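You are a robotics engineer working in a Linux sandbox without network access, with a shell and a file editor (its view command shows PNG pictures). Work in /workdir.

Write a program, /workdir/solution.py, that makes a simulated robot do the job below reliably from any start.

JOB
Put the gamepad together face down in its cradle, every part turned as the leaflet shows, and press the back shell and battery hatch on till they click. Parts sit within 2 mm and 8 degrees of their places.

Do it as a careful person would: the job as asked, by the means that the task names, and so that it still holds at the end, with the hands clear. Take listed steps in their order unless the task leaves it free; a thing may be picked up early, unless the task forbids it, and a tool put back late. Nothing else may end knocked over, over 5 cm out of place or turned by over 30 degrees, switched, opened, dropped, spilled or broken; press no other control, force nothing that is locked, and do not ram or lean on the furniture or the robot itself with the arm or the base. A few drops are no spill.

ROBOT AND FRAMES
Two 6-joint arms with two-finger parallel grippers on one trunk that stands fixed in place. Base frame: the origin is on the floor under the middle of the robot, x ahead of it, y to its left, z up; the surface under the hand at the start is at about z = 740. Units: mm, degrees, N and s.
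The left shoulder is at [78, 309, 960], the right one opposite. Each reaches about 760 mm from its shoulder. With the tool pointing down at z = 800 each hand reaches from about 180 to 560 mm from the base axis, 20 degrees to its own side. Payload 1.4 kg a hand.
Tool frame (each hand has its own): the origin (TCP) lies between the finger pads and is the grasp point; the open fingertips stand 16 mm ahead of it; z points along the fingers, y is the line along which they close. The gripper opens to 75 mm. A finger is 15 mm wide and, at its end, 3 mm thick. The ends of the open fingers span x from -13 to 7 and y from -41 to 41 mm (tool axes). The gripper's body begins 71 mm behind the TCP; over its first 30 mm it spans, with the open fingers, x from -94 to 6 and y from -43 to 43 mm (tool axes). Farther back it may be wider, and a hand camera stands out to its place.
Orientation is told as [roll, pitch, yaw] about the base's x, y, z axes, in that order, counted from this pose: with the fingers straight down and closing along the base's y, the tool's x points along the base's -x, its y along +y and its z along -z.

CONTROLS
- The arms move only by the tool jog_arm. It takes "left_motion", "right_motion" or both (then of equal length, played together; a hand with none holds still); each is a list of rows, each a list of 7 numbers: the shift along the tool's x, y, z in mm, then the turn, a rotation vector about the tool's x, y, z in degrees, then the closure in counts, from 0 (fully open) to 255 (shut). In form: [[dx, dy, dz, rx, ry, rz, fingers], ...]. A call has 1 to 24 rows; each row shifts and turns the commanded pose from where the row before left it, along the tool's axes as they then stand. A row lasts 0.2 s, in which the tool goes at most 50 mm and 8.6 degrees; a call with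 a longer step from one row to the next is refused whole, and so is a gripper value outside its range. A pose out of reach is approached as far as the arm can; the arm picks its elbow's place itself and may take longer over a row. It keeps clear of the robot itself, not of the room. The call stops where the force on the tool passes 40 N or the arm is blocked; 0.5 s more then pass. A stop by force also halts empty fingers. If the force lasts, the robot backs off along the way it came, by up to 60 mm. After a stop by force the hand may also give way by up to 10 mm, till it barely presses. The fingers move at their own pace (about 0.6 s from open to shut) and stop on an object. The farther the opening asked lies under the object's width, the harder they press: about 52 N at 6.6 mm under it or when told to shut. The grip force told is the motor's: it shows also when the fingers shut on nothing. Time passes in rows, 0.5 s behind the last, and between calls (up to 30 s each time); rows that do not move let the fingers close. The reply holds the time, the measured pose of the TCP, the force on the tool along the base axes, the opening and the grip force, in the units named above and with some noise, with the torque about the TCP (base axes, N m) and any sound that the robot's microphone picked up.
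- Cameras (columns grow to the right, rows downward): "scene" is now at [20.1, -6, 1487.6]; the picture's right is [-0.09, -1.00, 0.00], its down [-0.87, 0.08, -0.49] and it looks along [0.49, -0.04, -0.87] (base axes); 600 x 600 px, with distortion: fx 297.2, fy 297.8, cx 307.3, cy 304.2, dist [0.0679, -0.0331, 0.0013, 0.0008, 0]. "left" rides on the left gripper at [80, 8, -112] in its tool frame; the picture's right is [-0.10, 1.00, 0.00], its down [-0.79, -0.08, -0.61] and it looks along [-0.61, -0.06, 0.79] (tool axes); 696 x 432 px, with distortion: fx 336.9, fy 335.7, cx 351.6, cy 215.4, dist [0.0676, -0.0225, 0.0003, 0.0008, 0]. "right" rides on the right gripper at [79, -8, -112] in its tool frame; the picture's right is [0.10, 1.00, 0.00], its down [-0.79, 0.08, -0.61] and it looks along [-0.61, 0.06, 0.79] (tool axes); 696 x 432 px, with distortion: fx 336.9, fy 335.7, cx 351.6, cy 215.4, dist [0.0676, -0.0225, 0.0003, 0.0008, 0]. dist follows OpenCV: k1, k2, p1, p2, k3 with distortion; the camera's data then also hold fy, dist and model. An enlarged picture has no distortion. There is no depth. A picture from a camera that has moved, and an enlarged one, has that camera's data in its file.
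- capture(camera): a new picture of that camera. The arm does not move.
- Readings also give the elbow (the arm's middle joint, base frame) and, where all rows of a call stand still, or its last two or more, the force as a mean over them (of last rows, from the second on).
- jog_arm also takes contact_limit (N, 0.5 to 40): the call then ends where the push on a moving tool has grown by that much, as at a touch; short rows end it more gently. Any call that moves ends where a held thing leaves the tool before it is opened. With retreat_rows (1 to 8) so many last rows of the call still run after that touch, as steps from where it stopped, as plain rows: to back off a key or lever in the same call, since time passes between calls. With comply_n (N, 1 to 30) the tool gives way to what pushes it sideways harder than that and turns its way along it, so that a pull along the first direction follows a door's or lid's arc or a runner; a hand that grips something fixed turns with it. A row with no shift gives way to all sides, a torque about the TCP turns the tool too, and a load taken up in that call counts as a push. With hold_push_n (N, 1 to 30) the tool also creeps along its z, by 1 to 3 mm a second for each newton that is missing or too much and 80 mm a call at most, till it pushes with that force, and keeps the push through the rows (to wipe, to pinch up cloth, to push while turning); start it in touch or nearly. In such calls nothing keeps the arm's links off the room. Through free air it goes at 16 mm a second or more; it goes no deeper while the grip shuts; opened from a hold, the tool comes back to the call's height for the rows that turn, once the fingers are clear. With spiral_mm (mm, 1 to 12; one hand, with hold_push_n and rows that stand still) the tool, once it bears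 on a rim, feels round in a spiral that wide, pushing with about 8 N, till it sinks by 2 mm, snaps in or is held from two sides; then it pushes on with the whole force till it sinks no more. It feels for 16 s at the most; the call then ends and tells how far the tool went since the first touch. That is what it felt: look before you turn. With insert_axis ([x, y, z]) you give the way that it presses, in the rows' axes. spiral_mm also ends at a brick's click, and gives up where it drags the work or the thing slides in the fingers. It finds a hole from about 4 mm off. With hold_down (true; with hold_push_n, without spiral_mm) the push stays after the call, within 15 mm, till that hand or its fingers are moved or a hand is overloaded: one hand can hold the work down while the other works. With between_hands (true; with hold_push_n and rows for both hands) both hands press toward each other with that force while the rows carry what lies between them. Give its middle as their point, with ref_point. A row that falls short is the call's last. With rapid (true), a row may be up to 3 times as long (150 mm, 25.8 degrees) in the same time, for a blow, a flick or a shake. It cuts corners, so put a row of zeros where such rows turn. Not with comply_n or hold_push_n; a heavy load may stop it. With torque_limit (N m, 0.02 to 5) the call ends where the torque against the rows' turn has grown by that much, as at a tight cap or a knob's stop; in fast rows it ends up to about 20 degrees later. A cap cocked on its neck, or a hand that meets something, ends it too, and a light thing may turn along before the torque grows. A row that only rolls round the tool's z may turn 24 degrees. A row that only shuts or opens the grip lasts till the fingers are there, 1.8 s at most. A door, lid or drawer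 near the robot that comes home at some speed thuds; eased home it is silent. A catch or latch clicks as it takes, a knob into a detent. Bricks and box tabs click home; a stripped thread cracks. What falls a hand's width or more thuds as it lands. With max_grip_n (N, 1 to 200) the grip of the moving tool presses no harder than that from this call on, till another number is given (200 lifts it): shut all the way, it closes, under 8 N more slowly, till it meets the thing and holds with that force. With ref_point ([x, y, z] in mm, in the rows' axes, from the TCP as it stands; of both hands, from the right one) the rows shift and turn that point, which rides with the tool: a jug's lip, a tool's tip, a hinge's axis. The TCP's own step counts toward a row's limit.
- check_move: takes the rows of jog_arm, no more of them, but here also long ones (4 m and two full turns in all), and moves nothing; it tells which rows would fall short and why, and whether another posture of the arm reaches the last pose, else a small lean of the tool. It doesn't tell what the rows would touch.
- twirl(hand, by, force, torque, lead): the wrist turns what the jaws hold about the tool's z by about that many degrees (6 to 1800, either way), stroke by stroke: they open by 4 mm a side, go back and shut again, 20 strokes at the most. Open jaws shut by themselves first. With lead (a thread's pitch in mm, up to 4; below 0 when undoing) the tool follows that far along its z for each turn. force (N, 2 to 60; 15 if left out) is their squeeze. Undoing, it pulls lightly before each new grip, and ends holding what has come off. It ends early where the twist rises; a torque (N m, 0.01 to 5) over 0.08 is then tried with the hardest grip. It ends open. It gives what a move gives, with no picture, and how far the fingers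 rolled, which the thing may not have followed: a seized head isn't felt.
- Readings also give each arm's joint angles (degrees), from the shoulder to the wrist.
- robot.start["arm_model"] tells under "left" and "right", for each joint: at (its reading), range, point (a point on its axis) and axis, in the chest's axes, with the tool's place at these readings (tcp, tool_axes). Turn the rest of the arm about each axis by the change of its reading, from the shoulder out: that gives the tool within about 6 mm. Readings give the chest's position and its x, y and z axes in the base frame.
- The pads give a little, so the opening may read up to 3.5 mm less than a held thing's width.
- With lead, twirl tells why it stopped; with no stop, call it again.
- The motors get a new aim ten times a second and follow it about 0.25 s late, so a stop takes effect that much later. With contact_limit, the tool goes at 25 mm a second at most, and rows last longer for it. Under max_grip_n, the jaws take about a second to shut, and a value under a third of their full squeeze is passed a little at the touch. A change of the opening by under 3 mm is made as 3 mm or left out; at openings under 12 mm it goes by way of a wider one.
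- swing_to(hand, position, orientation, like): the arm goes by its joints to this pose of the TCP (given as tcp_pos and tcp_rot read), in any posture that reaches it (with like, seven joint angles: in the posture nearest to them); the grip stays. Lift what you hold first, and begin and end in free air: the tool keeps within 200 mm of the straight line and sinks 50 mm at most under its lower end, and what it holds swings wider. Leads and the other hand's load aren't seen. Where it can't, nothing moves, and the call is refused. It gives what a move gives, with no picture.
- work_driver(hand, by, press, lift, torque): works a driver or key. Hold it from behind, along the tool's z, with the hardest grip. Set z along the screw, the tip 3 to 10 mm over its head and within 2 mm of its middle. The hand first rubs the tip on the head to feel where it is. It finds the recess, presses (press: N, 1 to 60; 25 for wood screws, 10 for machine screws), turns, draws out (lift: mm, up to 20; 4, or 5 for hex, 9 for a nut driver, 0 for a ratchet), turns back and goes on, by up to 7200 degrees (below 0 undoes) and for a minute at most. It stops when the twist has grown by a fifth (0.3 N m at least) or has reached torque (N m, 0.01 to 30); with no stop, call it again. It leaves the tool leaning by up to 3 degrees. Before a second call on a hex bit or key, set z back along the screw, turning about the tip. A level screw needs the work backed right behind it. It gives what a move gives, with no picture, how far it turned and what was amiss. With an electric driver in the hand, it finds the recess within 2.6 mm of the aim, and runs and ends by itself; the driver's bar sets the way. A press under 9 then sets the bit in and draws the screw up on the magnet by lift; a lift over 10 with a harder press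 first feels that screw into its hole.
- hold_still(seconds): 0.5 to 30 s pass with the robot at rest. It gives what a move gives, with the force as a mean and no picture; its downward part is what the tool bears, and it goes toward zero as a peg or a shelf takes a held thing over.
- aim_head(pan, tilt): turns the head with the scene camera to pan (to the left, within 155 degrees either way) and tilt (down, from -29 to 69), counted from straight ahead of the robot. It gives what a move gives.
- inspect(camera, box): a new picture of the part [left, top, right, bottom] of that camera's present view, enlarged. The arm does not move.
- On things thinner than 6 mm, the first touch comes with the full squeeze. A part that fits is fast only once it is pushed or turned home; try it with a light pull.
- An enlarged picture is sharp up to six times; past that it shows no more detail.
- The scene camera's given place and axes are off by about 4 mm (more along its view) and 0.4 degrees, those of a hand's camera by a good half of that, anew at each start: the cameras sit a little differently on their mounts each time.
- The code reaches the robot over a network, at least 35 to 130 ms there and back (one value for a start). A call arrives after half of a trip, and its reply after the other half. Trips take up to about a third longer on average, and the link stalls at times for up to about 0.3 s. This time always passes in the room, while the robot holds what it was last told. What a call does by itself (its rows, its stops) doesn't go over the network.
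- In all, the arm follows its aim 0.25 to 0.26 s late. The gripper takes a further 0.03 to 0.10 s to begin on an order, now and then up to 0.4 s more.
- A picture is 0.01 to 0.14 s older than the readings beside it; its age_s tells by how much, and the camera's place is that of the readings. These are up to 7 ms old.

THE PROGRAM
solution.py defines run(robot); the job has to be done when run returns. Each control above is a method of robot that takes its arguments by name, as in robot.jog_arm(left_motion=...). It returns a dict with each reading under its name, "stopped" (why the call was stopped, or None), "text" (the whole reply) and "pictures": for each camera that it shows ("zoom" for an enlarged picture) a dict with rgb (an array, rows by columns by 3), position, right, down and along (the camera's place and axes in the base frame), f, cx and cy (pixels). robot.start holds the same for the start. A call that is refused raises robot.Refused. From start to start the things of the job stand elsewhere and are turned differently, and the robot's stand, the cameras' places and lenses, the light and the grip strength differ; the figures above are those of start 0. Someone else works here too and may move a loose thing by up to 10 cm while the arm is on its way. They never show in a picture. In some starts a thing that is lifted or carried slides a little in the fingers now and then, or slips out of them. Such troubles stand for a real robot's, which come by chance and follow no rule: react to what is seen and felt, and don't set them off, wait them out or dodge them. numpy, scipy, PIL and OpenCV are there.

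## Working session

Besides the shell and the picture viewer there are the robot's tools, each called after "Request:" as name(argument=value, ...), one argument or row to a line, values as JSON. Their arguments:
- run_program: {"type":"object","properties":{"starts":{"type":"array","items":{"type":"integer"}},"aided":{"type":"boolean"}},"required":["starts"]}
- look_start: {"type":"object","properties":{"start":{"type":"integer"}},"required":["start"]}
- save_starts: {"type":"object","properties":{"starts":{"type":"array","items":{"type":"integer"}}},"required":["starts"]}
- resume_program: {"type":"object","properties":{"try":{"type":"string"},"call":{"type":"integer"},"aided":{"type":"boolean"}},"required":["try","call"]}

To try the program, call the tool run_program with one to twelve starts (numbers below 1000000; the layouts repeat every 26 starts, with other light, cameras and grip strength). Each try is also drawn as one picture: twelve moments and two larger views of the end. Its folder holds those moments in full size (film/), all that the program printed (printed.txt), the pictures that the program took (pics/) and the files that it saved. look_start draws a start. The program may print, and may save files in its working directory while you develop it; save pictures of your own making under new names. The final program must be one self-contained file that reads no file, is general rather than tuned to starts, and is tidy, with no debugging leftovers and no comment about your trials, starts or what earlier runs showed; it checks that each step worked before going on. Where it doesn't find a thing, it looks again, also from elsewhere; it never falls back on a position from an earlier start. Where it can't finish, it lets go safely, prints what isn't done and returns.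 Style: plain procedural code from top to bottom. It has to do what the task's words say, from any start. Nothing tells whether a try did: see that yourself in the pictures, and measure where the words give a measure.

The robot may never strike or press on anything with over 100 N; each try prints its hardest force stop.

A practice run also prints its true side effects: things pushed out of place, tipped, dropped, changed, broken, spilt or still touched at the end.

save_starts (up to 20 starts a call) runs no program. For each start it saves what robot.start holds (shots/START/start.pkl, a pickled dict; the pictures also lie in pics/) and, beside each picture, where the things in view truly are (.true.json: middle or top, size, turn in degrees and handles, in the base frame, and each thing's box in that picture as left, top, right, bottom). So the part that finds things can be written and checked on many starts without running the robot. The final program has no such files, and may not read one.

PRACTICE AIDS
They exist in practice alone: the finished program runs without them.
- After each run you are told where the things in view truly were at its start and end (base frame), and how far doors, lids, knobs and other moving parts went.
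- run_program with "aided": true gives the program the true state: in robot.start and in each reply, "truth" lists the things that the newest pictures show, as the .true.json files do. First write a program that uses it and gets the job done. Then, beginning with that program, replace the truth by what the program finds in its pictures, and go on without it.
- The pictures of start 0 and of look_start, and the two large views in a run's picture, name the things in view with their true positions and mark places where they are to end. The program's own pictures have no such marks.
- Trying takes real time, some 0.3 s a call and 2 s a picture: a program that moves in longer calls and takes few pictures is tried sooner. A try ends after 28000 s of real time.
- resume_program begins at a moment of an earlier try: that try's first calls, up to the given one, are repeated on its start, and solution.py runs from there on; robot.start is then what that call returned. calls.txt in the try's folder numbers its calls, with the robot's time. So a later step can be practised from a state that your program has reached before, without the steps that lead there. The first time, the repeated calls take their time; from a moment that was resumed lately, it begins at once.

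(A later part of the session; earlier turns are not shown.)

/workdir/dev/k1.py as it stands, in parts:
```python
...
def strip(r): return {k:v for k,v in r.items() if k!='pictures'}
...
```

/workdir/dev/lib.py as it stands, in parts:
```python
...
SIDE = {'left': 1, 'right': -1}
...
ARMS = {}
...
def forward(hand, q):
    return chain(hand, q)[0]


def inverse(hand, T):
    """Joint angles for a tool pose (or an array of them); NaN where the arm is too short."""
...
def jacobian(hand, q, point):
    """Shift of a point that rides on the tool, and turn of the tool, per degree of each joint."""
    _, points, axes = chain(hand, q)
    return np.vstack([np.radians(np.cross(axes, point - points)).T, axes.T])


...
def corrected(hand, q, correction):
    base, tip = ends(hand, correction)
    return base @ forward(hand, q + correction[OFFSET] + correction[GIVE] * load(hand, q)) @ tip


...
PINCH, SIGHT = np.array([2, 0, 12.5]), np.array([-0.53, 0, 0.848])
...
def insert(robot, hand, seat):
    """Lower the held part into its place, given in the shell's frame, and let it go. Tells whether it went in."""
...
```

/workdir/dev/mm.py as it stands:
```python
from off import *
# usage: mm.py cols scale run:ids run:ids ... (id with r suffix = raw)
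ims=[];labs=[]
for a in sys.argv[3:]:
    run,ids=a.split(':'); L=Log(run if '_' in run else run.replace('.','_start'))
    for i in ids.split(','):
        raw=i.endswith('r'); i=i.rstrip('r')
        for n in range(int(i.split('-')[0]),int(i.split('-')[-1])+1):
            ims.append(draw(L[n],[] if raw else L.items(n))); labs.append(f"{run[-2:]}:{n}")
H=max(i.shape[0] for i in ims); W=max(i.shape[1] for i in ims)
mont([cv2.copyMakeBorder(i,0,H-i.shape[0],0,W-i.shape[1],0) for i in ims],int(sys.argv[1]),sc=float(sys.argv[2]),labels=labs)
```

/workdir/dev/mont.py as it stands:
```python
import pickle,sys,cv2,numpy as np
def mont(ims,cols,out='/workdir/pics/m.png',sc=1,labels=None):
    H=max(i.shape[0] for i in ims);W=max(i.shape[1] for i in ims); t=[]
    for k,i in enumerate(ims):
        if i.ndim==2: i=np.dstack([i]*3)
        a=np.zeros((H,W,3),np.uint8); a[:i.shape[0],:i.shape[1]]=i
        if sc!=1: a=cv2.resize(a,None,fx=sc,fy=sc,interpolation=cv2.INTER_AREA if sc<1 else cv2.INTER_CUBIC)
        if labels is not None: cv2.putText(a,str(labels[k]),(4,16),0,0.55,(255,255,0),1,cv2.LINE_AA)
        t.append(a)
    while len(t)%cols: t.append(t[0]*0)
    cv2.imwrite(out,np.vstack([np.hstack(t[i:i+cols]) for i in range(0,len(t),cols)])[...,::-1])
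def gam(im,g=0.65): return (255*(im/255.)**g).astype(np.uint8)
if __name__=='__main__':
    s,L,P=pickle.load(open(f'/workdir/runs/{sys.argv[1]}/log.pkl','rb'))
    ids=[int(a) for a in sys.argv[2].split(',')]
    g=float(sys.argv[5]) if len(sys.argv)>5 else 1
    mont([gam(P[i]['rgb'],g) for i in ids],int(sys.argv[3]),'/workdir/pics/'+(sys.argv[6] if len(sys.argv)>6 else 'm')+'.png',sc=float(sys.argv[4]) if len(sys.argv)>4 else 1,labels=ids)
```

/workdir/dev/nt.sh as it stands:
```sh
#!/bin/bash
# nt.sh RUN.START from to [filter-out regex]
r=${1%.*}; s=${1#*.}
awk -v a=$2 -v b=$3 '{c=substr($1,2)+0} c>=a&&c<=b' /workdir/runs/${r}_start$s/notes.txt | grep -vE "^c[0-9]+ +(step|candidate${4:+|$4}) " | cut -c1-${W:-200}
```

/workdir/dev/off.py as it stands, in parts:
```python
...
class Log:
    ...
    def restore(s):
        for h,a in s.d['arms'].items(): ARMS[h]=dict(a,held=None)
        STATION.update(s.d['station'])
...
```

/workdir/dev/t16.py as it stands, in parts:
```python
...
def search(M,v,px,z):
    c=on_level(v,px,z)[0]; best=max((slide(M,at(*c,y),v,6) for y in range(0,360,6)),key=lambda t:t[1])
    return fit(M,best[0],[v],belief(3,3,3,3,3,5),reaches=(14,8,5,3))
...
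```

View /workdir/pics/m.png

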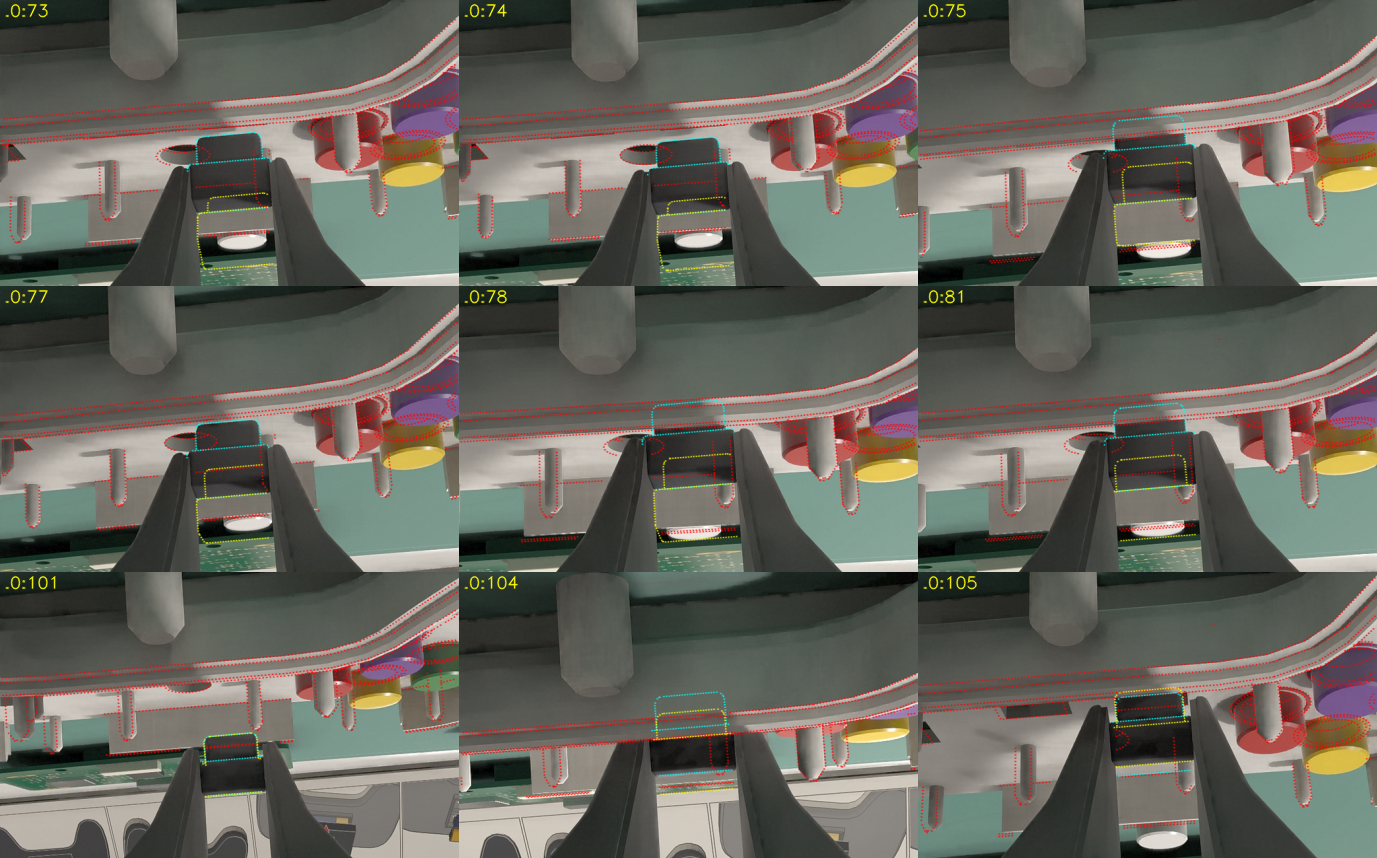

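```bash
cd /workdir; cat > dev/ins.py <<'E'
import sys,glob,re,numpy as np
sys.path.insert(0,'/workdir/dev')
from lib import *
vec=lambda l,k='': np.array(re.search(k+r'\[([^\]]*)\]',l)[1].split(),float)
rows=[]
for f in sorted(glob.glob(f'/workdir/runs/{sys.argv[1]}*/notes.txt')):
    cur=None
    for l in open(f):
        w=l.split()
        if len(w)<2 or not l.startswith('c'): continue
        if w[1]=='plan': hand='left' if 'left' in w else 'right'
        if w[1]=='insert' and 'cost=inf' not in l:
            T=forward(hand,vec(l,'q=')); cur=dict(run=f.split('/')[-2][-2:].strip('t'),c=w[0],name=w[2][:5],slant=np.degrees(np.arccos(-T[2,:3]@SIGHT)),lean=np.degrees(np.arccos(-T[2,2])),b=0,res='-',base=[],q3=vec(l,'q=')[2],obs=[],lift=float(re.search(r'lift=(\S+)',l)[1])); rows.append(cur)
        if cur is None: continue
        if w[1]=='BLOCKED': cur['b']+=1
        if w[1]=='base' and not cur['b']: cur['base'].append(vec(l,'total=')[:3])
        if w[1]=='dipped' and not cur['b']: cur['dip']=vec(l)
        if w[1]=='observed' and not cur['b']: cur['obs']=vec(l)
        if w[1]=='SEAT': cur['res']='ok'
        if w[1]=='NOT': cur['res']='NOT'
        if w[1] in('STEP','put'): cur=None
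np.set_printoptions(precision=1,suppress=True)
for r in sorted(rows,key=lambda r:(r['name'] in('yello','green','red','purpl','white'),r['name'],r['slant'])):
    if len(sys.argv)>2 and not r['b'] and r['res']=='ok': continue
    if len(r['base'])>2: print(f"{r['run']:2} {r['c']:5} {r['name']:5} sl{r['slant']:3.0f} ln{r['lean']:3.0f} J3{r['q3']:4.0f} lift{r['lift']:4.1f} B{r['b']} {r['res']:3}",r['base'][2],r.get('dip',np.zeros(3))[:3],r['obs'][:3])
print(len(rows),'insertions',sum(r['b']>0 for r in rows),'blocked')
E
python3 dev/ins.py 027
```

```text
9  c1172 back  sl 38 ln  6 J3  73 lift 0.0 B0 NOT [ 0.4 -0.4  0. ] [-0.2 -0.1  1.8] [-0.5  0.3  1.3]
6  c931  back  sl 39 ln  8 J3  70 lift 0.0 B0 ok  [-0.1  0.2 -0. ] [-0.1 -0.8  1.9] [-0.  -1.3  0.5]
6  c813  back  sl 45 ln 13 J3  69 lift 0.0 B0 NOT [ 0.6 -0.   0. ] [ 0.  -0.3  3.4] [-0.4 -0.2  1.1]
7  c1025 back  sl 46 ln 14 J3  65 lift 0.0 B0 NOT [-0.  0. -0.] [2.5 3.9 7. ] [-0.8  7.7  2.2]
7  c962  back  sl 46 ln 14 J3  65 lift 0.0 B0 NOT [-0.8 -0.1 -0. ] [1.5 1.  6. ] [ 0.6  1.2 -0.6]
7  c901  back  sl 46 ln 14 J3  66 lift 0.0 B0 NOT [-1.6 -1.2 -0. ] [1.  0.3 7.1] [ 0.5  0.2 -0.3]
7  c824  back  sl 49 ln 17 J3  72 lift 0.0 B0 NOT [-0.6  1.1  0. ] [1.2 0.5 3. ] [ 0.1 -0.4  0.9]
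9  c1113 back  sl 69 ln 37 J3  50 lift 0.0 B0 -   [-1.3  0.8 -0. ] [-0.3 -0.9  4. ] [3.7 2.8 2.4]
9  c2139 cell  sl 33 ln  1 J3  68 lift 2.0 B0 NOT [-3.4 -0.6 -0.1] [ 2.6 -0.9 12.7] [ 5.  -3.6  2.5]
6  c1061 cell  sl 35 ln  3 J3  67 lift 5.5 B0 ok  [ 3.5 -3.6  0.2] [-0.5 -0.2  5.8] [-0.3 -0.6  6.1]
6  c992  cell  sl 36 ln 14 J3  66 lift 4.6 B0 ok  [ 2.4 -4.4  0.1] [ 1.  -1.4  6.1] [ 1.9 -1.2  4.7]
9  c1076 circu sl  9 ln 23 J3  98 lift 4.4 B0 ok  [ 0.2 -0.9  0.2] [-0.7  0.3  6.7] [-0.8  1.1  4.6]
7  c791  circu sl 37 ln  5 J3  59 lift 0.0 B0 ok  [ 0.8 -0.4  0.1] [-1.  -0.3  3.6] [-0.  -0.1  0.8]
6  c783  circu sl 49 ln 17 J3  82 lift 0.0 B0 ok  [ 0.4 -0.9  0.1] [ 0.1 -0.1  4.4] [ 0.1 -0.2  0.5]
6  c504  direc sl 51 ln 19 J3  80 lift 0.0 B0 ok  [ 0.5 -0.3  0.1] [-0.5  0.3  6.5] [ 1.8 -2.1 -0.5]
3  c538  direc sl 55 ln 23 J3  43 lift 0.2 B0 NOT [0.5 0.2 0. ] [-0.8  0.5  2.7] [ 0.5 -0.1 -0.6]
7  c441  direc sl 57 ln 25 J3  56 lift 0.0 B1 ok  [-0.3 -1.4  0.2] [ 0.5 -0.5  6. ] [ 2.4 -3.2  5.5]
9  c403  direc sl 57 ln 25 J3  95 lift 0.9 B0 ok  [0.3 0.3 0.1] [-0.1  0.3  6.2] [ 2.2 -0.1  0.1]
4  c640  direc sl 60 ln 28 J3  45 lift 0.0 B0 ok  [-0.5  0.6 -0. ] [-1.1  1.   5. ] [ 0.9 -1.2 -1. ]
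6  c1199 hatch sl 40 ln  8 J3  60 lift 0.0 B0 ok  [ 2.1 -3.7  0.2] [-0.1 -0.6  6.7] [ 0.3 -0.2  1.3]
9  c2226 hatch sl 67 ln 35 J3  42 lift 0.0 B0 NOT [ 6.9  2.3 -0. ] [0.7 0.8 5.6] [12.8  6.3  3.4]
6  c600  large sl 31 ln  2 J3  70 lift 0.0 B0 ok  [0.1 0.4 0.1] [ 0.7 -0.3  4.5] [-0.1  0.3 -0.4]
9  c639  large sl 33 ln  2 J3  71 lift 0.0 B0 ok  [ 0.4 -0.5  0.1] [ 0.9 -0.2  5.5] [0.4 0.1 0.1]
9  c674  large sl 38 ln  6 J3  65 lift 0.0 B0 ok  [ 1.4 -0.6  0.1] [ 1.6 -0.9  6.4] [ 0.9 -0.4  0. ]
3  c1112 large sl 38 ln  6 J3  38 lift 0.0 B0 ok  [1.7 0.6 0.1] [-0.2  0.6  3.8] [ 0.4  0.3 -0.1]
6  c635  large sl 41 ln 10 J3  67 lift 1.5 B0 ok  [ 0.7 -0.1  0.1] [0.  0.  3.3] [ 0.4 -0.4  1. ]
7  c584  large sl 46 ln 14 J3  62 lift 0.0 B0 ok  [ 0.3 -1.1 -0. ] [ 0.2 -0.2  6.1] [ 0.9 -0.5  0.9]
4  c765  large sl 51 ln 19 J3  54 lift 0.0 B0 ok  [-0.7  0.8 -0.2] [-0.4  0.4  3.7] [ 0.4  0.3 -0.6]
3  c978  large sl 52 ln 20 J3  67 lift 0.0 B6 -   [0.5 1.  0.2] [ 1.7 -0.7  4.5] [ 3.6 -0.9  3.8]
7  c616  large sl 57 ln 25 J3  56 lift 0.1 B0 ok  [ 0.3 -1.5  0.2] [-0.6  0.5  2.5] [ 0.3 -0.4  0.3]
3  c1155 large sl 60 ln 28 J3  52 lift 0.0 B0 ok  [0.6 0.9 0.2] [-0.9  0.7  3.2] [-0.  -0.3  1.2]
4  c795  large sl 67 ln 35 J3  31 lift 0.0 B1 ok  [-0.4  0.3 -0.2] [0.2 0.1 3.7] [ 1.2 -0.5  2.2]
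6  c207  menu  sl 34 ln  2 J3  70 lift 3.0 B0 ok  [ 0.8 -0.8  0.3] [-0.3  0.1  2.9] [-0.1 -0.1  3.4]
3  c221  menu  sl 46 ln 14 J3  51 lift 0.0 B1 -   [ 0.3  0.8 -0. ] [-0.1 -0.2 10.6] [ 2.4 -1.   8.4]
3  c473  menu  sl 49 ln 17 J3  49 lift 0.8 B0 ok  [0.5 0.3 0.1] [-0.8  0.6  3.8] [-0.7 -0.6  0.6]
7  c274  menu  sl 51 ln 19 J3  65 lift 1.2 B1 ok  [-0.1 -1.   0.1] [-0.  -0.3  6.5] [ 2.1 -1.2  4.2]
4  c251  menu  sl 55 ln 23 J3  45 lift 0.0 B0 ok  [-0.4 -0.2 -0.2] [-1.3  1.   3.6] [-0.5 -1.1 -1. ]
4  c291  menu  sl 65 ln 33 J3  55 lift 1.4 B6 -   [-0.4  0.1 -0. ] [-1.2  1.   5.2] [ 0.2 -0.4  4.3]
0  c220  menu  sl 74 ln 42 J3  97 lift 1.6 B6 -   [-1.6  0.1  0.1] [-0.1  0.5  4.9] [ 1.7 -0.3  4.5]
3  c440  menu  sl 79 ln 47 J3 100 lift 3.1 B0 ok  [-1.1  0.7  0.4] [-1.5  0.1  5.6] [-1.1  0.6  1.1]
4  c576  menu  sl 79 ln 47 J3 125 lift 3.2 B0 ok  [-0.  -0.2  0.3] [-1.   0.3  7. ] [-0.3  0.3  0.9]
0  c364  menu  sl 81 ln 49 J3 104 lift 5.2 B4 -   [-3.7  0.6  0.3] [-0.1 -0.2  6.6] [1.5 0.7 8.8]
7  c373  menu  sl 83 ln 51 J3  90 lift 2.2 B0 ok  [-0.1 -1.2  0.4] [0.  0.2 4.9] [ 0.5 -0.6  3.4]
6  c745  motor sl 31 ln  2 J3  83 lift 3.0 B0 ok  [-0.3 -0.7  0. ] [-0.6 -0.7  2.9] [0.1 0.4 2.5]
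7  c758  motor sl 36 ln  4 J3  80 lift 0.0 B0 ok  [ 0.5 -0.   0.1] [-1.  -0.6  2.4] [ 0.4  0.1 -0.2]
6  c712  motor sl 39 ln  8 J3 101 lift 0.0 B0 ok  [ 0.8 -0.6  0. ] [-0.6  0.1  3.9] [ 0.2 -0.2  0. ]
9  c1038 motor sl 41 ln  9 J3  83 lift 0.0 B0 ok  [ 0.4 -0.1  0.1] [ 0.5 -0.4  4.1] [-0.3  0.1  0.5]
7  c724  motor sl 45 ln 13 J3  61 lift 0.0 B0 ok  [1.4 0.1 0. ] [0.6 0.4 3.7] [ 1.3  0.3 -0.1]
9  c1001 motor sl 87 ln 55 J3  57 lift 4.2 B0 NOT [-6.8 -1.9 -0.2] [-0.2 -0.2  2.7] [-0.3 -0.   2.1]
3  c836  shoul sl 11 ln 23 J3  75 lift 0.0 B5 ok  [ 0.3 -0.1 -0. ] [ 5.   2.2 11.8] [3.7 5.  8.7]
4  c733  shoul sl 13 ln 21 J3  78 lift 0.0 B0 ok  [ 1.1  0.4 -0. ] [-0.1 -0.3 10.5] [ 0.1  0.2 -0.6]
9  c600  shoul sl 38 ln  6 J3  56 lift 0.0 B0 ok  [ 1.2 -1.2  0.1] [-1.   0.8  7.2] [-0.7 -0.4 -1.7]
7  c549  shoul sl 38 ln  7 J3  60 lift 0.0 B0 ok  [ 0.2 -0.2  0. ] [1.3 1.  8. ] [0.1 1.1 0.1]
6  c534  shoul sl 44 ln 12 J3  76 lift 0.5 B0 ok  [ 1.9 -0.1  0. ] [ 0.6 -0.5 10.2] [ 0.3 -0.8  0.7]
6  c565  shoul sl 44 ln 12 J3  52 lift 0.0 B0 ok  [ 1.  -0.7  0.1] [-0.8  0.5  9.4] [-0.3 -0.9  0.1]
9  c438  shoul sl 53 ln 21 J3  93 lift 4.6 B0 ok  [0.6 0.9 0.1] [-0.1  0.3  9. ] [1.7 0.  5.2]
7  c493  shoul sl 57 ln 25 J3  58 lift 0.0 B0 ok  [-0.3 -1.6  0.1] [ 1.  -0.3 12.2] [-0.  -1.4 -1.3]
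3  c761  shoul sl 73 ln 42 J3  66 lift 0.5 B0 ok  [0.4 1.5 0.2] [-0.9 -0.4  7.9] [0.3 0.5 1.3]
9  c481  shoul sl 74 ln 42 J3  86 lift 0.0 B6 -   [ 0.7 -2.7  0.1] [ 1.2 -0.3 11.7] [ 6.4 -8.5  8. ]
4  c677  shoul sl 77 ln 46 J3  78 lift 0.3 B0 ok  [0.3 0.2 0. ] [-0.5 -0.2  9.7] [-0.8 -0.3  0.1]
9  c741  small sl 33 ln  1 J3  74 lift 0.0 B0 NOT [ 1.  -1.   0.1] [ 0.3 -0.   3.9] [ 0.6 -0.3  0.9]
6  c669  small sl 38 ln  6 J3  73 lift 0.0 B0 ok  [ 0.8 -1.4  0.3] [-0.1  0.2  4. ] [ 0.9 -0.1  0.5]
7  c689  small sl 39 ln  8 J3  61 lift 0.0 B0 ok  [ 0.6 -0.1  0.2] [1.2 1.  3.3] [0.6 0.5 0.5]
6  c108  green sl 33 ln  2 J3  76 lift 0.2 B0 ok  [1.1 0.8 0.2] [-0.8  0.5  5.3] [ 0.3  0.1 -0.5]
9  c115  green sl 34 ln  2 J3  74 lift 0.0 B0 ok  [1.1 0.1 0.2] [ 1.1 -0.1  7.8] [ 0.6 -0.  -0.2]
0  c114  green sl 44 ln 12 J3  64 lift 1.6 B0 ok  [-0.2  0.2  0.1] [-1.2  0.9  2.7] [ 0.9 -0.2  1.9]
4  c115  green sl 44 ln 13 J3  61 lift 0.9 B0 ok  [0.8 0.4 0.1] [-1.1 -0.9  4. ] [ 0.9 -0.2  2.1]
3  c117  green sl 46 ln 14 J3  65 lift 0.3 B0 ok  [-0.7  0.9 -0. ] [ 0.3 -0.2  6.5] [ 1.1 -0.4  0.6]
7  c135  green sl 80 ln 48 J3 111 lift 2.7 B3 ok  [ 0.3 -0.6  0.1] [-0.6  0.4  6. ] [ 0.2 -0.8  4.8]
0  c187  purpl sl 13 ln 19 J3  65 lift 5.7 B0 ok  [-0.4  0.3 -0. ] [ 0.7 -0.1  8.4] [-0.8 -0.4  4.3]
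3  c183  purpl sl 14 ln 19 J3  66 lift 2.8 B0 ok  [-0.4  0.   0. ] [0.1 0.5 7. ] [0.6 0.4 1.5]
6  c169  purpl sl 16 ln 16 J3  91 lift 5.4 B0 ok  [-0.1 -0.1  0.1] [0.4 0.2 6.8] [ 1.1 -0.1  4.6]
9  c180  purpl sl 32 ln  1 J3  89 lift 1.2 B0 ok  [ 0.1 -0.3  0.1] [ 0.6 -0.3  8.1] [-0.1 -0.1  0.9]
4  c211  purpl sl 43 ln 11 J3  72 lift 0.9 B0 ok  [0.8 0.8 0.1] [-1.1 -0.6  4. ] [1.3 0.3 2.4]
7  c239  purpl sl 67 ln 35 J3  76 lift 5.0 B0 ok  [ 0.3 -1.   0.2] [-0.4  0.6  5.9] [ 0.3 -1.   5.9]
6  c137  red   sl 26 ln  6 J3  80 lift 0.9 B0 ok  [0.4 0.2 0.1] [-0.   0.   6.5] [0.3 0.2 0.6]
9  c144  red   sl 28 ln  4 J3  76 lift 0.0 B0 ok  [ 0.4 -0.2  0.2] [ 1.1 -0.4  8.4] [ 0.   0.2 -1. ]
0  c147  red   sl 32 ln  2 J3  50 lift 1.0 B0 ok  [-0.4  0.4 -0. ] [0.  0.4 5.3] [ 1.   0.1 -0.2]
7  c204  red   sl 33 ln  1 J3  45 lift 1.0 B0 ok  [ 0.  -0.6  0.1] [-0.5  0.2  6. ] [0.1 0.6 0.2]
3  c146  red   sl 33 ln  3 J3  57 lift 0.6 B0 ok  [0.1 0.1 0.1] [-1.   0.5  4.6] [-0.1  0.9 -0.6]
4  c151  red   sl 48 ln 16 J3  80 lift 0.0 B0 ok  [0.5 0.5 0.1] [-0.2  0.1  6. ] [-0.1  0.2 -0.7]
6  c472  white sl 19 ln 13 J3  76 lift 4.8 B0 ok  [ 0.2 -0.   0. ] [-0.1 -0.2  6.3] [ 0.1 -0.1  4.5]
7  c409  white sl 51 ln 19 J3  56 lift 0.0 B0 ok  [ 0.1 -1.7  0.2] [-1.   0.7  4.8] [ 0.8 -0.3 -1.3]
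3  c507  white sl 55 ln 23 J3  58 lift 0.0 B0 ok  [-0.3  0.4  0.1] [-0.8  0.6  5.1] [ 1.6  0.2 -0.4]
9  c372  white sl 57 ln 25 J3 101 lift 0.0 B0 ok  [0.3 0.8 0.2] [-0.   0.1  6.4] [ 0.3  0.3 -0.4]
4  c608  white sl 63 ln 31 J3 102 lift 2.1 B0 ok  [-0.1  0.3 -0. ] [-0.2 -0.6  5.5] [-0.4 -0.6  1.9]
9  c79   yello sl 13 ln 19 J3  76 lift 1.8 B0 ok  [0.5 0.1 0.1] [ 0.9 -0.8  8.9] [-0.5 -0.2  2.5]
6  c73   yello sl 25 ln  7 J3  83 lift 0.0 B0 ok  [-0.2  0.1  0.1] [-0.9  0.3  5.5] [ 0.2 -0.5  2.6]
0  c76   yello sl 27 ln  6 J3  69 lift 0.0 B0 ok  [ 0.  -0.8  0. ] [ 0.7 -0.3  7.2] [-0.1 -0.3  0.1]
3  c78   yello sl 27 ln  6 J3  58 lift 0.9 B0 ok  [-0.4  1.1 -0. ] [-0.6  0.6  5.6] [-0.9  0.5  0.4]
7  c75   yello sl 52 ln 20 J3  55 lift 0.0 B0 ok  [0.4 0.8 0.2] [-0.1 -0.   5. ] [-1.1  1.1  1.1]
4  c78   yello sl 53 ln 21 J3  81 lift 0.7 B0 ok  [ 0.4 -0.3  0.1] [0.4 0.2 7.4] [0.1 0.2 1.3]
93 insertions 11 blocked
```

```bash
cd /workdir; grep "SEAT sh" runs/027_start*/notes.txt | cut -c1-140; W=330 dev/nt.sh 027.6 813 845 "sink|held" | grep -vE "^(left|chest|head|t:|right_(elbow|joint))"; awk '/^c83[0-9] pushed/,/risen/' runs/027_start6/notes.txt | grep -vE "^(left|chest|head|right_(elbow))" | cut -c1-400 | head -40
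```

```text
runs/027_start3/notes.txt:c781 SEAT shoulder button #178 score=0.69 off=[0.54 0.42 0.03 0.19 -0.22 -0.8] free=0.72 free_off=[0.59 -0.44 0.49
runs/027_start3/notes.txt:c955 SEAT shoulder button #206 score=0.23 off=[-0.25 -0.43 -0 0.02 -0.25 0.8] free=0.26 free_off=[0.61 -0.73 0.02 
runs/027_start4/notes.txt:c694 SEAT shoulder button #171 score=0.74 off=[-0.49 0.18 0.02 -0 -0.22 -1.35] free=0.75 free_off=[-0.43 -0.42 0.2
runs/027_start4/notes.txt:c750 SEAT shoulder button #185 score=0.71 off=[-0.13 -0.09 0.01 0.06 -0.55 -0.43] free=0.72 free_off=[-0.14 0.01 0
runs/027_start6/notes.txt:c550 SEAT shoulder button #151 score=0.68 off=[0.33 -0.93 0.03 -0.15 0.13 1.09] free=0.71 free_off=[0.34 -0.2 0.98
runs/027_start6/notes.txt:c586 SEAT shoulder button #160 score=0.67 off=[-0.57 0.31 0.02 -0.28 0.02 1.73] free=0.70 free_off=[-0.56 1.06 1.0
runs/027_start7/notes.txt:c512 SEAT shoulder button #153 score=0.73 off=[0.12 -0.7 0.03 -0.3 0.11 -0.05] free=0.76 free_off=[0.18 0.2 0.84 -
runs/027_start7/notes.txt:c568 SEAT shoulder button #167 score=0.64 off=[-0.41 0.29 0.02 0.19 -0.01 0.94] free=0.68 free_off=[-0.38 -0.41 1.
runs/027_start9/notes.txt:c459 SEAT shoulder button #128 score=0.52 off=[0.18 -0.16 0.04 -0.08 -0.06 0.42] free=0.56 free_off=[-0.69 -0.07 0
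runs/027_start9/notes.txt:c621 SEAT shoulder button #162 score=0.60 off=[-0.49 -0.24 0.02 -0.15 0.04 0.04] free=0.64 free_off=[-0.44 0.45 1.
c813 insert back shell cost=1.28 lift=0.00 q=[41.46 53.21 69.13 48.63 99.56 41.9]
c815 base #219 support=0.53 off=[0.46 -0.52 0.02 0.02 0.05 -0.11] total=[0.46 -0.52 0.02 0.02 0.05 -0.11]
c815 observed [-2.62 1.48 13.72 -0.01 -0.48 0.02]
c817 base #220 support=0.55 off=[0.26 0.4 -0.01 0.05 -0.01 -0.28] total=[0.72 -0.12 -0.01 0.05 -0.01 -0.39]
c817 observed [0.66 0.04 6.93 0.33 -0.14 0.45]
c819 base #221 support=0.49 off=[-0.11 0.09 0.01 0.01 0.03 -0.07] total=[0.61 -0.03 0.01 0.01 0.03 -0.47]
c819 observed [1.6 1.13 7.46 0.5 -0.37 -0.19]
c820 dipped [0.01 -0.33 3.43 0.06 0.13 -0.2]
c824 base #222 support=0.66 off=[0.15 -0.49 0.03 -0.01 0.04 0.09] total=[0.76 -0.52 0.03 -0.01 0.04 -0.38]
c824 observed [-0.37 -0.24 1.14 0.33 0.19 0.28]
c827 press left cost=1.84 lift=2.31 q=[-40.78 50.98 73.28 52.44 95.92 50.79] lean=[-5 0]
c833 TEXT ['heard: snap']
c833 pushed 20 t: 1419.0
c834 pushed 30 t: 1423.6
c835 risen tool=[413.09 17.82 795.68 124.68 123.95 -1.62]
c837 base #223 support=0 off=[0 0 0 0 0 0] total=[0.76 -0.52 0 0 -0 -0.38]
c837 SEAT back shell #223 score=0.55 off=[1.36 2.47 -0.09 0.24 -0.03 -0.1] free=0.61 free_off=[1.63 1.64 -1.29 -0.04 0.01 -0.17]
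c837 NOT SEATED
c840 examine back shell #224 score=0.34 off=[3.1 5.73 32.05 -1.21 -31.74 56.06] T=[427.71 24.78 798.79 -1.19 -31.7 55.73] up=[0.44 -0.26 0.86]
c840 plan back shell left True cost=6.27 pick=4.76 lift=0.00 width=55.30 q=[-42.89 35.13 97.07 36.01 64.19 -95.44] lean=[-25.83 -15]
c844 examine back shell #225 score=0.14 off=[-17.58 -4.37 1.83 -12.05 19.43 9.53] T=[410.12 20.41 800.63 0.15 -8.06 66.74] up=[0.11 -0.07 0.99]
c844 TROUBLE the back shell is not where it was
c833 pushed 20 t: 1419.0
right_tcp_pos: [249.4, -370.5, 1001.2]
right_tcp_rot: [0.1, -10.3, -10.1]
right_force: [3.0, -1.0, 1.7]
right_mean force: [3.34, 0.0, 1.8]
right_moment: [-0.05, -0.01, -0.06]
right_grip_width: 75.1
right_grip_force: 0.0
right_joint angles: [-19.9, -14.9, 0.0, 111.8, 73.0, 88.1, -9.6]
heard: snap tool=[413.18 18.26 794.49 124.97 124.42 -4.33]
c834 pushed 30 t: 1423.6
right_tcp_pos: [249.2, -370.5, 1001.1]
right_tcp_rot: [0.1, -10.3, -10.1]
right_force: [2.9, -0.1, 2.2]
right_mean force: [3.19, -0.02, 1.74]
right_moment: [-0.05, -0.03, -0.03]
right_grip_width: 75.1
right_grip_force: 0.0
right_joint angles: [-19.9, -14.9, 0.0, 111.8, 73.0, 88.1, -9.6]
c835 risen tool=[413.09 17.82 795.68 124.68 123.95 -1.62]
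```

```bash
cd /workdir/dev; cat > t27.py <<'E'
from off import *
for s in (0,3,4,6,7,9):
    L=Log(f'027_start{s}'); 
    for hand in SIDE:
        D=[];Tq=[]
        for m in L.d['moves']:
            if m['hand']!=hand: continue
            if m['call']>{0:999,3:800,4:999,6:830,7:840,9:1130}[s]: break
            J=jacobian(hand,m['motors'],m['pose'][:3,3]); w=np.r_[m['force'],m['moment']]
            tau=np.degrees(J[:3].T@w[:3])/1000+J[3:].T@w[3:]
            D.append(inverse(hand,m['aim'])-m['motors']); Tq.append(tau)
        D=np.array(D);Tq=np.array(Tq); ok=np.isfinite(D).all(1); D=D[ok];Tq=Tq[ok]
        out=[]
        for j in range(6):
            A=np.c_[D[:,j],np.ones(len(D))]; c=np.linalg.lstsq(A,Tq[:,j],rcond=None)[0]; out.append(f'{c[0]:.2f}/{c[1]:.2f}({(Tq[:,j]-A@c).std():.2f})')
        print(s,hand,len(D),' '.join(out),abs(D).max(0))
E
python3 t27.py; awk '/^c833 pushed/,/risen/' ../runs/027_start6/notes.txt | grep -E "^left_(tcp|force|mom|joint)"; grep -h heard ../runs/027*/notes.txt | grep TEXT | cut -d' ' -f2- | sort | uniq -c
```

```text
0 left 295 -0.88/-0.00(0.34) -0.64/-0.06(0.83) -1.31/0.29(0.90) 0.03/0.13(0.87) -0.04/-0.02(0.16) -0.07/0.01(0.12) [0.65 3.94 2.3  3.79 1.39 0.86]
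0 right 21 -1.03/0.02(0.25) 0.66/0.35(0.44) -2.43/0.26(0.62) 1.97/0.65(1.29) 0.15/-0.03(0.13) -0.12/-0.04(0.18) [0.52 1.77 1.47 0.99 0.78 0.9 ]
3 left 403 -0.77/0.01(0.48) -0.44/-0.12(0.87) -0.56/0.05(1.20) -0.08/0.07(1.06) 0.08/-0.02(0.21) -0.05/-0.02(0.14) [0.78 3.37 3.14 4.21 1.17 0.83]
3 right 193 -0.42/0.01(0.28) -0.29/0.11(0.86) -1.50/0.08(0.96) 0.60/0.17(1.04) -0.00/-0.01(0.12) 0.01/0.00(0.12) [0.66 2.05 1.61 1.38 1.14 0.88]
4 left 273 -0.54/-0.02(0.33) -0.55/-0.09(1.00) -0.93/0.01(1.12) 0.10/0.08(1.05) -0.04/0.02(0.13) -0.07/-0.02(0.12) [0.6  2.36 2.72 2.35 0.98 1.09]
4 right 352 -0.53/-0.01(0.37) -0.45/-0.03(0.85) -1.31/0.08(0.93) 0.05/0.16(0.96) -0.12/-0.01(0.23) -0.04/0.00(0.12) [0.57 2.91 2.04 1.53 1.39 0.9 ]
6 left 462 -0.56/-0.02(0.26) -0.27/0.07(0.82) -1.36/0.09(1.02) 0.15/0.18(1.08) -0.08/0.00(0.13) -0.05/0.01(0.13) [0.55 2.12 1.55 1.44 1.14 1.07]
6 right 135 -0.80/-0.01(0.26) -0.14/0.19(0.90) -1.72/0.42(0.98) 0.03/0.33(1.21) 0.04/-0.00(0.13) -0.11/-0.02(0.12) [0.58 2.37 1.33 1.41 1.   0.79]
7 left 402 -0.60/-0.01(0.34) -0.47/0.08(0.93) -1.26/0.24(1.00) 0.25/0.31(0.98) 0.02/-0.01(0.17) -0.10/0.01(0.12) [0.73 2.48 2.07 1.98 1.1  1.17]
7 right 183 -0.74/-0.04(0.28) -0.20/-0.01(0.95) -1.54/-0.01(1.18) -0.22/0.05(1.23) -0.06/0.01(0.11) -0.06/-0.02(0.13) [0.57 2.29 1.6  1.71 0.8  0.78]
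9 left 585 -0.33/-0.03(0.39) -0.33/-0.11(0.96) -1.25/0.17(1.14) 0.27/0.08(1.15) -0.12/0.03(0.18) -0.02/-0.02(0.13) [0.66 2.97 2.02 2.47 1.12 0.95]
9 right 242 -0.92/-0.02(0.37) -0.25/0.13(1.03) -1.04/-0.04(1.20) 0.36/0.09(1.23) 0.05/-0.01(0.15) -0.11/0.02(0.09) [0.62 2.36 4.43 2.03 1.3  0.9 ]
left_tcp_pos: [412.4, 18.2, 793.6]
left_tcp_rot: [0.0, -6.6, -92.3]
left_force: [-0.6, -1.0, 21.5]
left_moment: [0.2, 0.18, 0.0]
left_joint angles: [41.1, 50.9, 0.0, 73.4, 51.6, 84.9, -51.0]
left_tcp_pos: [411.9, 18.4, 790.5]
left_tcp_rot: [0.2, -5.9, -92.3]
left_force: [-5.2, 2.7, 30.8]
left_moment: [0.25, 0.16, -0.06]
left_joint angles: [41.3, 51.4, 0.0, 73.5, 51.3, 85.5, -50.8]
      1 TEXT ['heard: pop', 'stops so far: 3, the hardest at 40 N']
      1 TEXT ['heard: pop']
      1 TEXT ['heard: snap', 'stops so far: 2, the hardest at 40 N']
      3 TEXT ['heard: snap']
```

```bash
cd /workdir; dev/nt.sh 027.3 1175 1190; dev/nt.sh 027.4 827 841; dev/nt.sh 027.7 633 690 "sink|base|flat"; dev/nt.sh 027.9 696 766 "sink|base|flat|held"
```

```text
c1175 base #249 support=0.54 off=[2.06 -1.42 0.21 -0.06 -0.11 0.1] total=[1.86 0.72 0.21 -0.06 -0.11 0.92]
c1175 SEAT large pad #249 score=0.46 off=[0.47 0.14 0.06 -0.11 -0.58 -0.2] free=0.54 free_off=[-0.83 0.08 1.14 0.08 -0.05 0.18]
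c1175 STEP small pad
c1176 TEXT ['stops so far: 1, the hardest at 40 N']
c1177   flat score=0.69 free=0.76 tilt=[0.05 0.1 -0] dz=-1.44
c1177 examine small pad #250 score=0.76 off=[1.31 -0.39 -0.06 -0.45 0.04 -0.31] T=[615.96 172.09 759.59 -0.07 -0.27 -8.36] up=[0 -0 1]
c1177 plan small pad left False cost=16.42 pick=2.70 lift=0.00 width=42.00 q=[-14.94 62.6 58.65 31.04 86.5 -4.49] lean=[-25.28 -0.05]
c1178 TEXT ['stops so far: 1, the hardest at 40 N']
c1179 TEXT ['stops so far: 1, the hardest at 40 N']
c1180   flat score=0.50 free=0.56 tilt=[-0.08 -0.12 0] dz=1.03
c1180 examine small pad #251 score=0.56 off=[-2.83 0.87 -0.2 0.18 0.58 0.1] T=[613.13 172.96 759.4 0.06 0.32 -8.26] up=[-0.01 0 1]
c1180 plan small pad left False cost=16.75 pick=4.47 lift=0.00 width=42.00 q=[-14.74 69.77 43.31 44.8 87.04 -4.57] lean=[-19.68 0.04]
c1181 TEXT ['stops so far: 1, the hardest at 40 N']
c1182 TEXT ['stops so far: 1, the hardest at 40 N']
c1183 TEXT ['stops so far: 1, the hardest at 40 N']
c1184 TEXT ['stops so far: 1, the hardest at 40 N']
c1185 TEXT ['stops so far: 1, the hardest at 40 N']
c1186 TEXT ['stops so far: 1, the hardest at 40 N']
c1187 before closing #252 off=[-1.24 0.46 -4.68 -0.29 0.39 -0.04] gap=54.10
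c1188 TEXT ['stops so far: 1, the hardest at 40 N']
c1188 closed 41.80 42.00 force=7.40
c1189 TEXT ['stops so far: 1, the hardest at 40 N']
c1190 held #253 score=0.38 off=[-1.53 0.03 -0.04 -2.26 0.14 1.72] free=0.40 slid=[-1.93 -0.01 0.52 -2.92 -0.11 1.4]
c1190 TROUBLE there is no place to put the small pad down
c827 base #206 support=0.48 off=[0.64 -1.22 -0.01 -0.02 -0.08 -0.11] total=[-0.68 0.5 -0.01 -0.02 -0.08 0.33]
c827 SEAT large pad #206 score=0.65 off=[0.59 0.24 0 0 0.08 0.46] free=0.65 free_off=[0.6 0.24 -0 0.01 0.08 0.47]
c827 STEP small pad
c829   flat score=0.75 free=0.76 tilt=[0.15 0.11 -0] dz=-0.18
c829 examine small pad #207 score=0.76 off=[0.71 1.11 -0.07 0.18 -0.34 0.03] T=[611.9 110.53 759.52 -0.05 -0.08 -7.55] up=[0 -0 1]
c829 plan small pad left False cost=17.32 pick=3.47 lift=0.00 width=42.00 q=[-19.98 67.04 51.93 33.66 82.82 -9.68] lean=[-30.09 -0.05]
c832   flat score=0.57 free=0.67 tilt=[-0.08 -0.08 0] dz=1.18
c832 examine small pad #208 score=0.67 off=[-2.25 1.26 0.01 0.13 0.16 0.02] T=[609.65 111.78 759.53 0.07 0.09 -7.52] up=[-0 0 1]
c832 plan small pad left False cost=17.05 pick=3.20 lift=0.00 width=42.00 q=[-19.96 66.43 53.08 33.31 82.75 -9.64] lean=[-29.91 0.06]
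c838 before closing #209 off=[1.56 -0.43 0.05 -0.16 -0.42 0.13] gap=53.90
c839 closed 41.40 42.00 force=7.00
c841 held #210 score=0.21 off=[-3.63 0.46 -0.81 -0.31 0.47 0.3] free=0.47 slid=[-3.83 0.68 -2.04 -3.19 0.05 2.41]
c841 SLID
c841 TROUBLE there is no place to put the small pad down
c633 SEAT large pad #185 score=0.71 off=[0.4 -0.22 0.09 -0.04 -0.29 0.22] free=0.74 free_off=[-0.34 -0.14 0.75 0.03 0.04 0.25]
c633 STEP small pad
c635 examine small pad #186 score=0.84 off=[-0.64 -0.34 -0.14 0.01 0.6 -0.21] T=[611.78 157.99 759.47 0.02 0.07 -7.96] up=[-0 0 1]
c635 plan small pad left False cost=15.26 pick=4.50 lift=0.00 width=42.00 q=[-14.02 74.31 35.02 51.2 88.08 -5.75] lean=[-19.93 0.02]
c638 examine small pad #187 score=0.79 off=[0.45 0.14 -0.02 0.03 0.01 0.04] T=[612.23 158.12 759.45 0.05 0.08 -7.92] up=[-0 0 1]
c638 plan small pad left False cost=16.17 pick=3.99 lift=0.00 width=42.00 q=[-14.18 65.7 53.24 36.63 87.48 -5.75] lean=[-24.92 0.05]
c648 before closing #188 off=[1.81 -0.21 2.52 -0.04 -0.22 0.05] gap=55.60
c648 TROUBLE the fingers met something on their way to the small pad
c653 examine small pad #189 score=0.84 off=[1.77 -0.61 0.14 -0.13 -0.37 -0.05] T=[613.99 157.52 759.59 -0.05 -0.29 -7.97] up=[0.01 -0 1]
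c653 plan small pad left False cost=16.14 pick=3.95 lift=0.00 width=42.00 q=[-14.19 65.79 53.13 36.26 87.53 -5.72] lean=[-25.29 -0.03]
c656 examine small pad #190 score=0.73 off=[-1.43 0.89 -0.12 0.11 0.32 0.09] T=[612.56 158.4 759.48 0.04 0.04 -7.88] up=[-0 0 1]
c656 plan small pad left False cost=14.92 pick=2.73 lift=0.00 width=42.00 q=[-14.15 65.73 53.19 36.61 87.48 -5.75] lean=[-24.96 0.04]
c663 before closing #191 off=[-0.23 -0.08 -0.17 0.12 0.18 -0.08] gap=53.50
c664 closed 41.60 42.00 force=5.30
c666 held #192 score=0.57 off=[0.14 -0.04 -0.15 0.83 0.02 -0.68] free=0.57 slid=[0.19 -0.04 -0.23 0.97 0.05 -0.64]
c666 put down cost=11.87 pose=[386.22 -32.29 752.5 0.05 10 0.18] lift=3.46
c668 held #193 score=0.55 off=[0.14 -0.03 -0.17 0.85 -0.05 -0.68] free=0.55 slid=[0.2 -0.03 -0.26 1.02 -0.02 -0.62]
c676 examine small pad #194 score=0.88 off=[-1.6 0.17 -3.43 0.32 -9.62 -0.03] T=[386.02 -34.71 752.51 -0.01 -0.01 0.17] up=[0 -0 1]
c676 plan small pad right True cost=3.16 pick=1.65 lift=2.01 width=29.00 q=[44.85 46.76 88.32 37.19 87.7 -41.28] lean=[-4.99 -0.01]
c681 examine small pad #195 score=0.74 off=[0.64 -0.82 -0.05 -0.14 0.02 0.08] T=[386.65 -35.52 752.45 -0.15 0.01 0.24] up=[-0 -0 1]
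c681 plan small pad right True cost=2.67 pick=1.16 lift=2.06 width=29.00 q=[44.75 46.84 88.19 37.35 87.78 -41.46] lean=[-4.85 0.02]
c686 before closing #196 off=[-0.74 -0.35 0.69 0.32 -0.27 -0.09] gap=42.00
c687 closed 28.60 29.00 force=6.80
c689 held #197 score=0.43 off=[0.62 0.03 0.1 -0.75 -0.03 -0.02] free=0.43 slid=[0.63 0.04 0.08 -1.01 -0.02 -0.06]
c689 insert small pad cost=1.22 lift=0.00 q=[37.74 58.95 60.59 52.46 87.59 -48.28]
c696 SEAT large pad #181 score=0.62 off=[0.52 0.02 0.11 -0.16 -0.75 -0.44] free=0.68 free_off=[-0.25 0.13 1.36 -0.04 0.01 -0.41]
c696 STEP small pad
c698 examine small pad #182 score=0.80 off=[2.23 0.39 -0.06 0.26 0.24 0.04] T=[614.08 313.43 759.57 0.02 -0.17 -7.77] up=[0 0 1]
c698 plan small pad left False cost=13.12 pick=3.42 lift=0.00 width=42.00 q=[2.29 65.46 52.35 41.21 94.11 9.11] lean=[-20.16 0.03]
c701 examine small pad #183 score=0.66 off=[1.72 -0.75 0.02 -0.09 -0.09 -0.03] T=[615.8 312.68 759.58 -0.06 -0.26 -7.8] up=[0 -0 1]
c701 plan small pad left False cost=12.17 pick=2.46 lift=0.00 width=42.00 q=[2.23 65.91 51.48 41.54 94.19 9.05] lean=[-20.27 -0.05]
c713 before closing #184 off=[1.1 -0.3 -0.14 -0.06 0.21 -0] gap=55.70
c714 closed 41.60 42.00 force=11.00
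c716 put down cost=12.95 pose=[395.05 412.44 752.5 -3.83 9.52 45.15] lift=3.70
c726 examine small pad #187 score=0.80 off=[-1.62 -2.11 -4.07 6.35 -6.04 -0] T=[397.66 412.9 752.56 -0.04 -0.11 45.46] up=[0 -0 1]
c726 plan small pad left True cost=2.20 pick=1.36 lift=1.57 width=29.00 q=[13.49 38.12 106.44 34.22 90.5 57.67] lean=[-0.07 0.08]
c729 examine small pad #188 score=0.81 off=[2.2 0.2 0.04 -0.21 -0.07 -0.13] T=[399.86 413.11 752.6 -0.26 -0.09 45.33] up=[-0 -0 1]
c729 plan small pad left True cost=2.75 pick=1.91 lift=1.53 width=29.00 q=[13.54 38.43 105.82 34.51 90.72 57.85] lean=[-0.27 -0.02]
c738 before closing #189 off=[0.59 0.17 1.09 0.05 -0.19 -0.01] gap=40.60
c739 closed 28.60 29.00 force=7.10
c741 insert small pad cost=0.65 lift=0.00 q=[-28.88 53.02 73.86 52.03 90.78 60.61]
c743 observed [-3.99 -3.54 18.8 -0.62 0.13 -0.26]
c745 observed [2.74 -0.92 11.02 -0.61 -0.82 -0.23]
c751 observed [1.58 -0.08 9.7 -0.62 -0.85 0.33]
c757 dipped [0.27 -0.04 3.92 -0.5 -0.01 -0.44]
c760 observed [0.55 -0.35 0.92 -0.7 -0.3 -0.4]
c764 SEAT small pad #195 score=0.24 off=[-1.32 1.65 -0.01 0.03 -0.07 0.96] free=0.28 free_off=[-1.31 2.08 0.36 1.53 -1.18 1.09]
c764 NOT SEATED
c766 examine small pad #196 score=0.55 off=[-0.14 -1.59 -2.06 172.57 2.26 21.52] T=[470.98 117 767.22 174.44 0.56 20.1] up=[0.23 0.08 -0.97]
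c766 TROUBLE no grasp reaches the small pad
```

```bash
cd /workdir/dev; cat > mv.py <<'E'
from off import *
r,s=sys.argv[1].split('.'); L=Log(f'{r}_start{s}'); L.restore()
for m in L.d['moves']:
    if int(sys.argv[2])<=m['call']<=int(sys.argv[3]):
        h=m['hand']; T=corrected(h,m['q'],ARMS[h]['correction'])
        print(m['call'],len(m['aims']),'aim-q0',m['aims'][-1]-m['q0'],'moved',m['q']-m['q0'],'p',T[:3,3].round(1),'F',np.round(m['force']))
E
python3 mv.py 027.3 1181 1187; python3 mv.py 027.7 640 648; python3 mm.py 3 0.66 027.9:194,195,196 027.3:252,253 027.4:210
```

```text
1181 1 aim-q0 [-0.49  2.42 -0.07  0.43 -0.96 -0.75] moved [-0.01 -0.    0.1  -0.4  -0.2  -0.2 ] p [613.  170.4 804.5] F [-4.  2.  1.]
1182 8 aim-q0 [ 0.85 11.21  0.75 -0.47  1.2  -0.1 ] moved [ 0.25  8.63  1.38 -2.14  0.47  0.  ] p [613.3 171.5 787.4] F [-4.  2.  2.]
1183 4 aim-q0 [ 0.13  0.43 -0.48  2.09 -1.03 -0.09] moved [ 0.    0.01 -0.3   0.4   0.    0.  ] p [613.  171.6 788.5] F [ 3. -0. -2.]
1184 4 aim-q0 [ 0.12  0.43 -0.48  1.99 -1.26 -0.01] moved [ 0.   -0.09 -0.05  0.58 -0.47  0.  ] p [611.5 173.4 789.2] F [-7.  1. -0.]
1185 7 aim-q0 [ 0.59  3.26  1.24 -1.64  1.21 -0.05] moved [ 0.22  0.48  2.1  -2.86  0.85  0.  ] p [612.  173.1 776.1] F [-2. -1.  1.]
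1186 5 aim-q0 [ 0.13  3.11 -0.51  0.87  0.08  0.01] moved [ 0.    0.94  0.01 -0.03  0.    0.  ] p [609.3 173.8 767.3] F [-12.   2.   2.]
640 7 aim-q0 [ -0.67   1.63  21.9  -18.63  -0.93   0.92] moved [ -0.1    1.03  22.21 -18.19  -0.62   0.36] p [604.1 161.5 775.5] F [0. 0. 1.]
641 4 aim-q0 [-0.19 -0.36 -0.11 -1.09  1.25  0.09] moved [ 0.    0.03 -0.2  -0.51  0.63  0.  ] p [606.6 159.  776.8] F [ 4. -1. -1.]
642 5 aim-q0 [-0.57  1.35  0.88 -2.08 -0.9  -0.95] moved [-0.06  0.35  0.   -0.5  -0.41 -0.22] p [607.6 159.2 774. ] F [-6.  3.  2.]
643 4 aim-q0 [-0.19 -0.36 -0.11 -1.94  0.01 -0.07] moved [ 0.   -0.14  0.1  -0.98  0.    0.  ] p [611.4 158.2 775.8] F [-3.  1.  0.]
644 4 aim-q0 [-0.05 -0.36 -0.11  1.07  0.12  0.01] moved [ 0.   -0.03  0.01  0.22  0.    0.  ] p [610.6 158.4 775.8] F [ 3. -1. -1.]
645 5 aim-q0 [ 0.01  1.58 -0.11  0.05  0.17  0.06] moved [ 0.    0.18 -0.07  0.1   0.02  0.  ] p [610.  158.5 774.4] F [-6.  1.  2.]
646 5 aim-q0 [ 0.01  1.6  -0.11  0.05  0.17  0.04] moved [ 0.    0.02  0.01 -0.03  0.    0.  ] p [610.  158.5 774.2] F [-5.  2.  3.]
647 5 aim-q0 [ 0.01  1.8  -0.11  0.05  0.17  0.04] moved [ 0.   -0.03  0.17 -0.13  0.    0.  ] p [609.8 158.6 773.7] F [-1.  0.  2.]
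```

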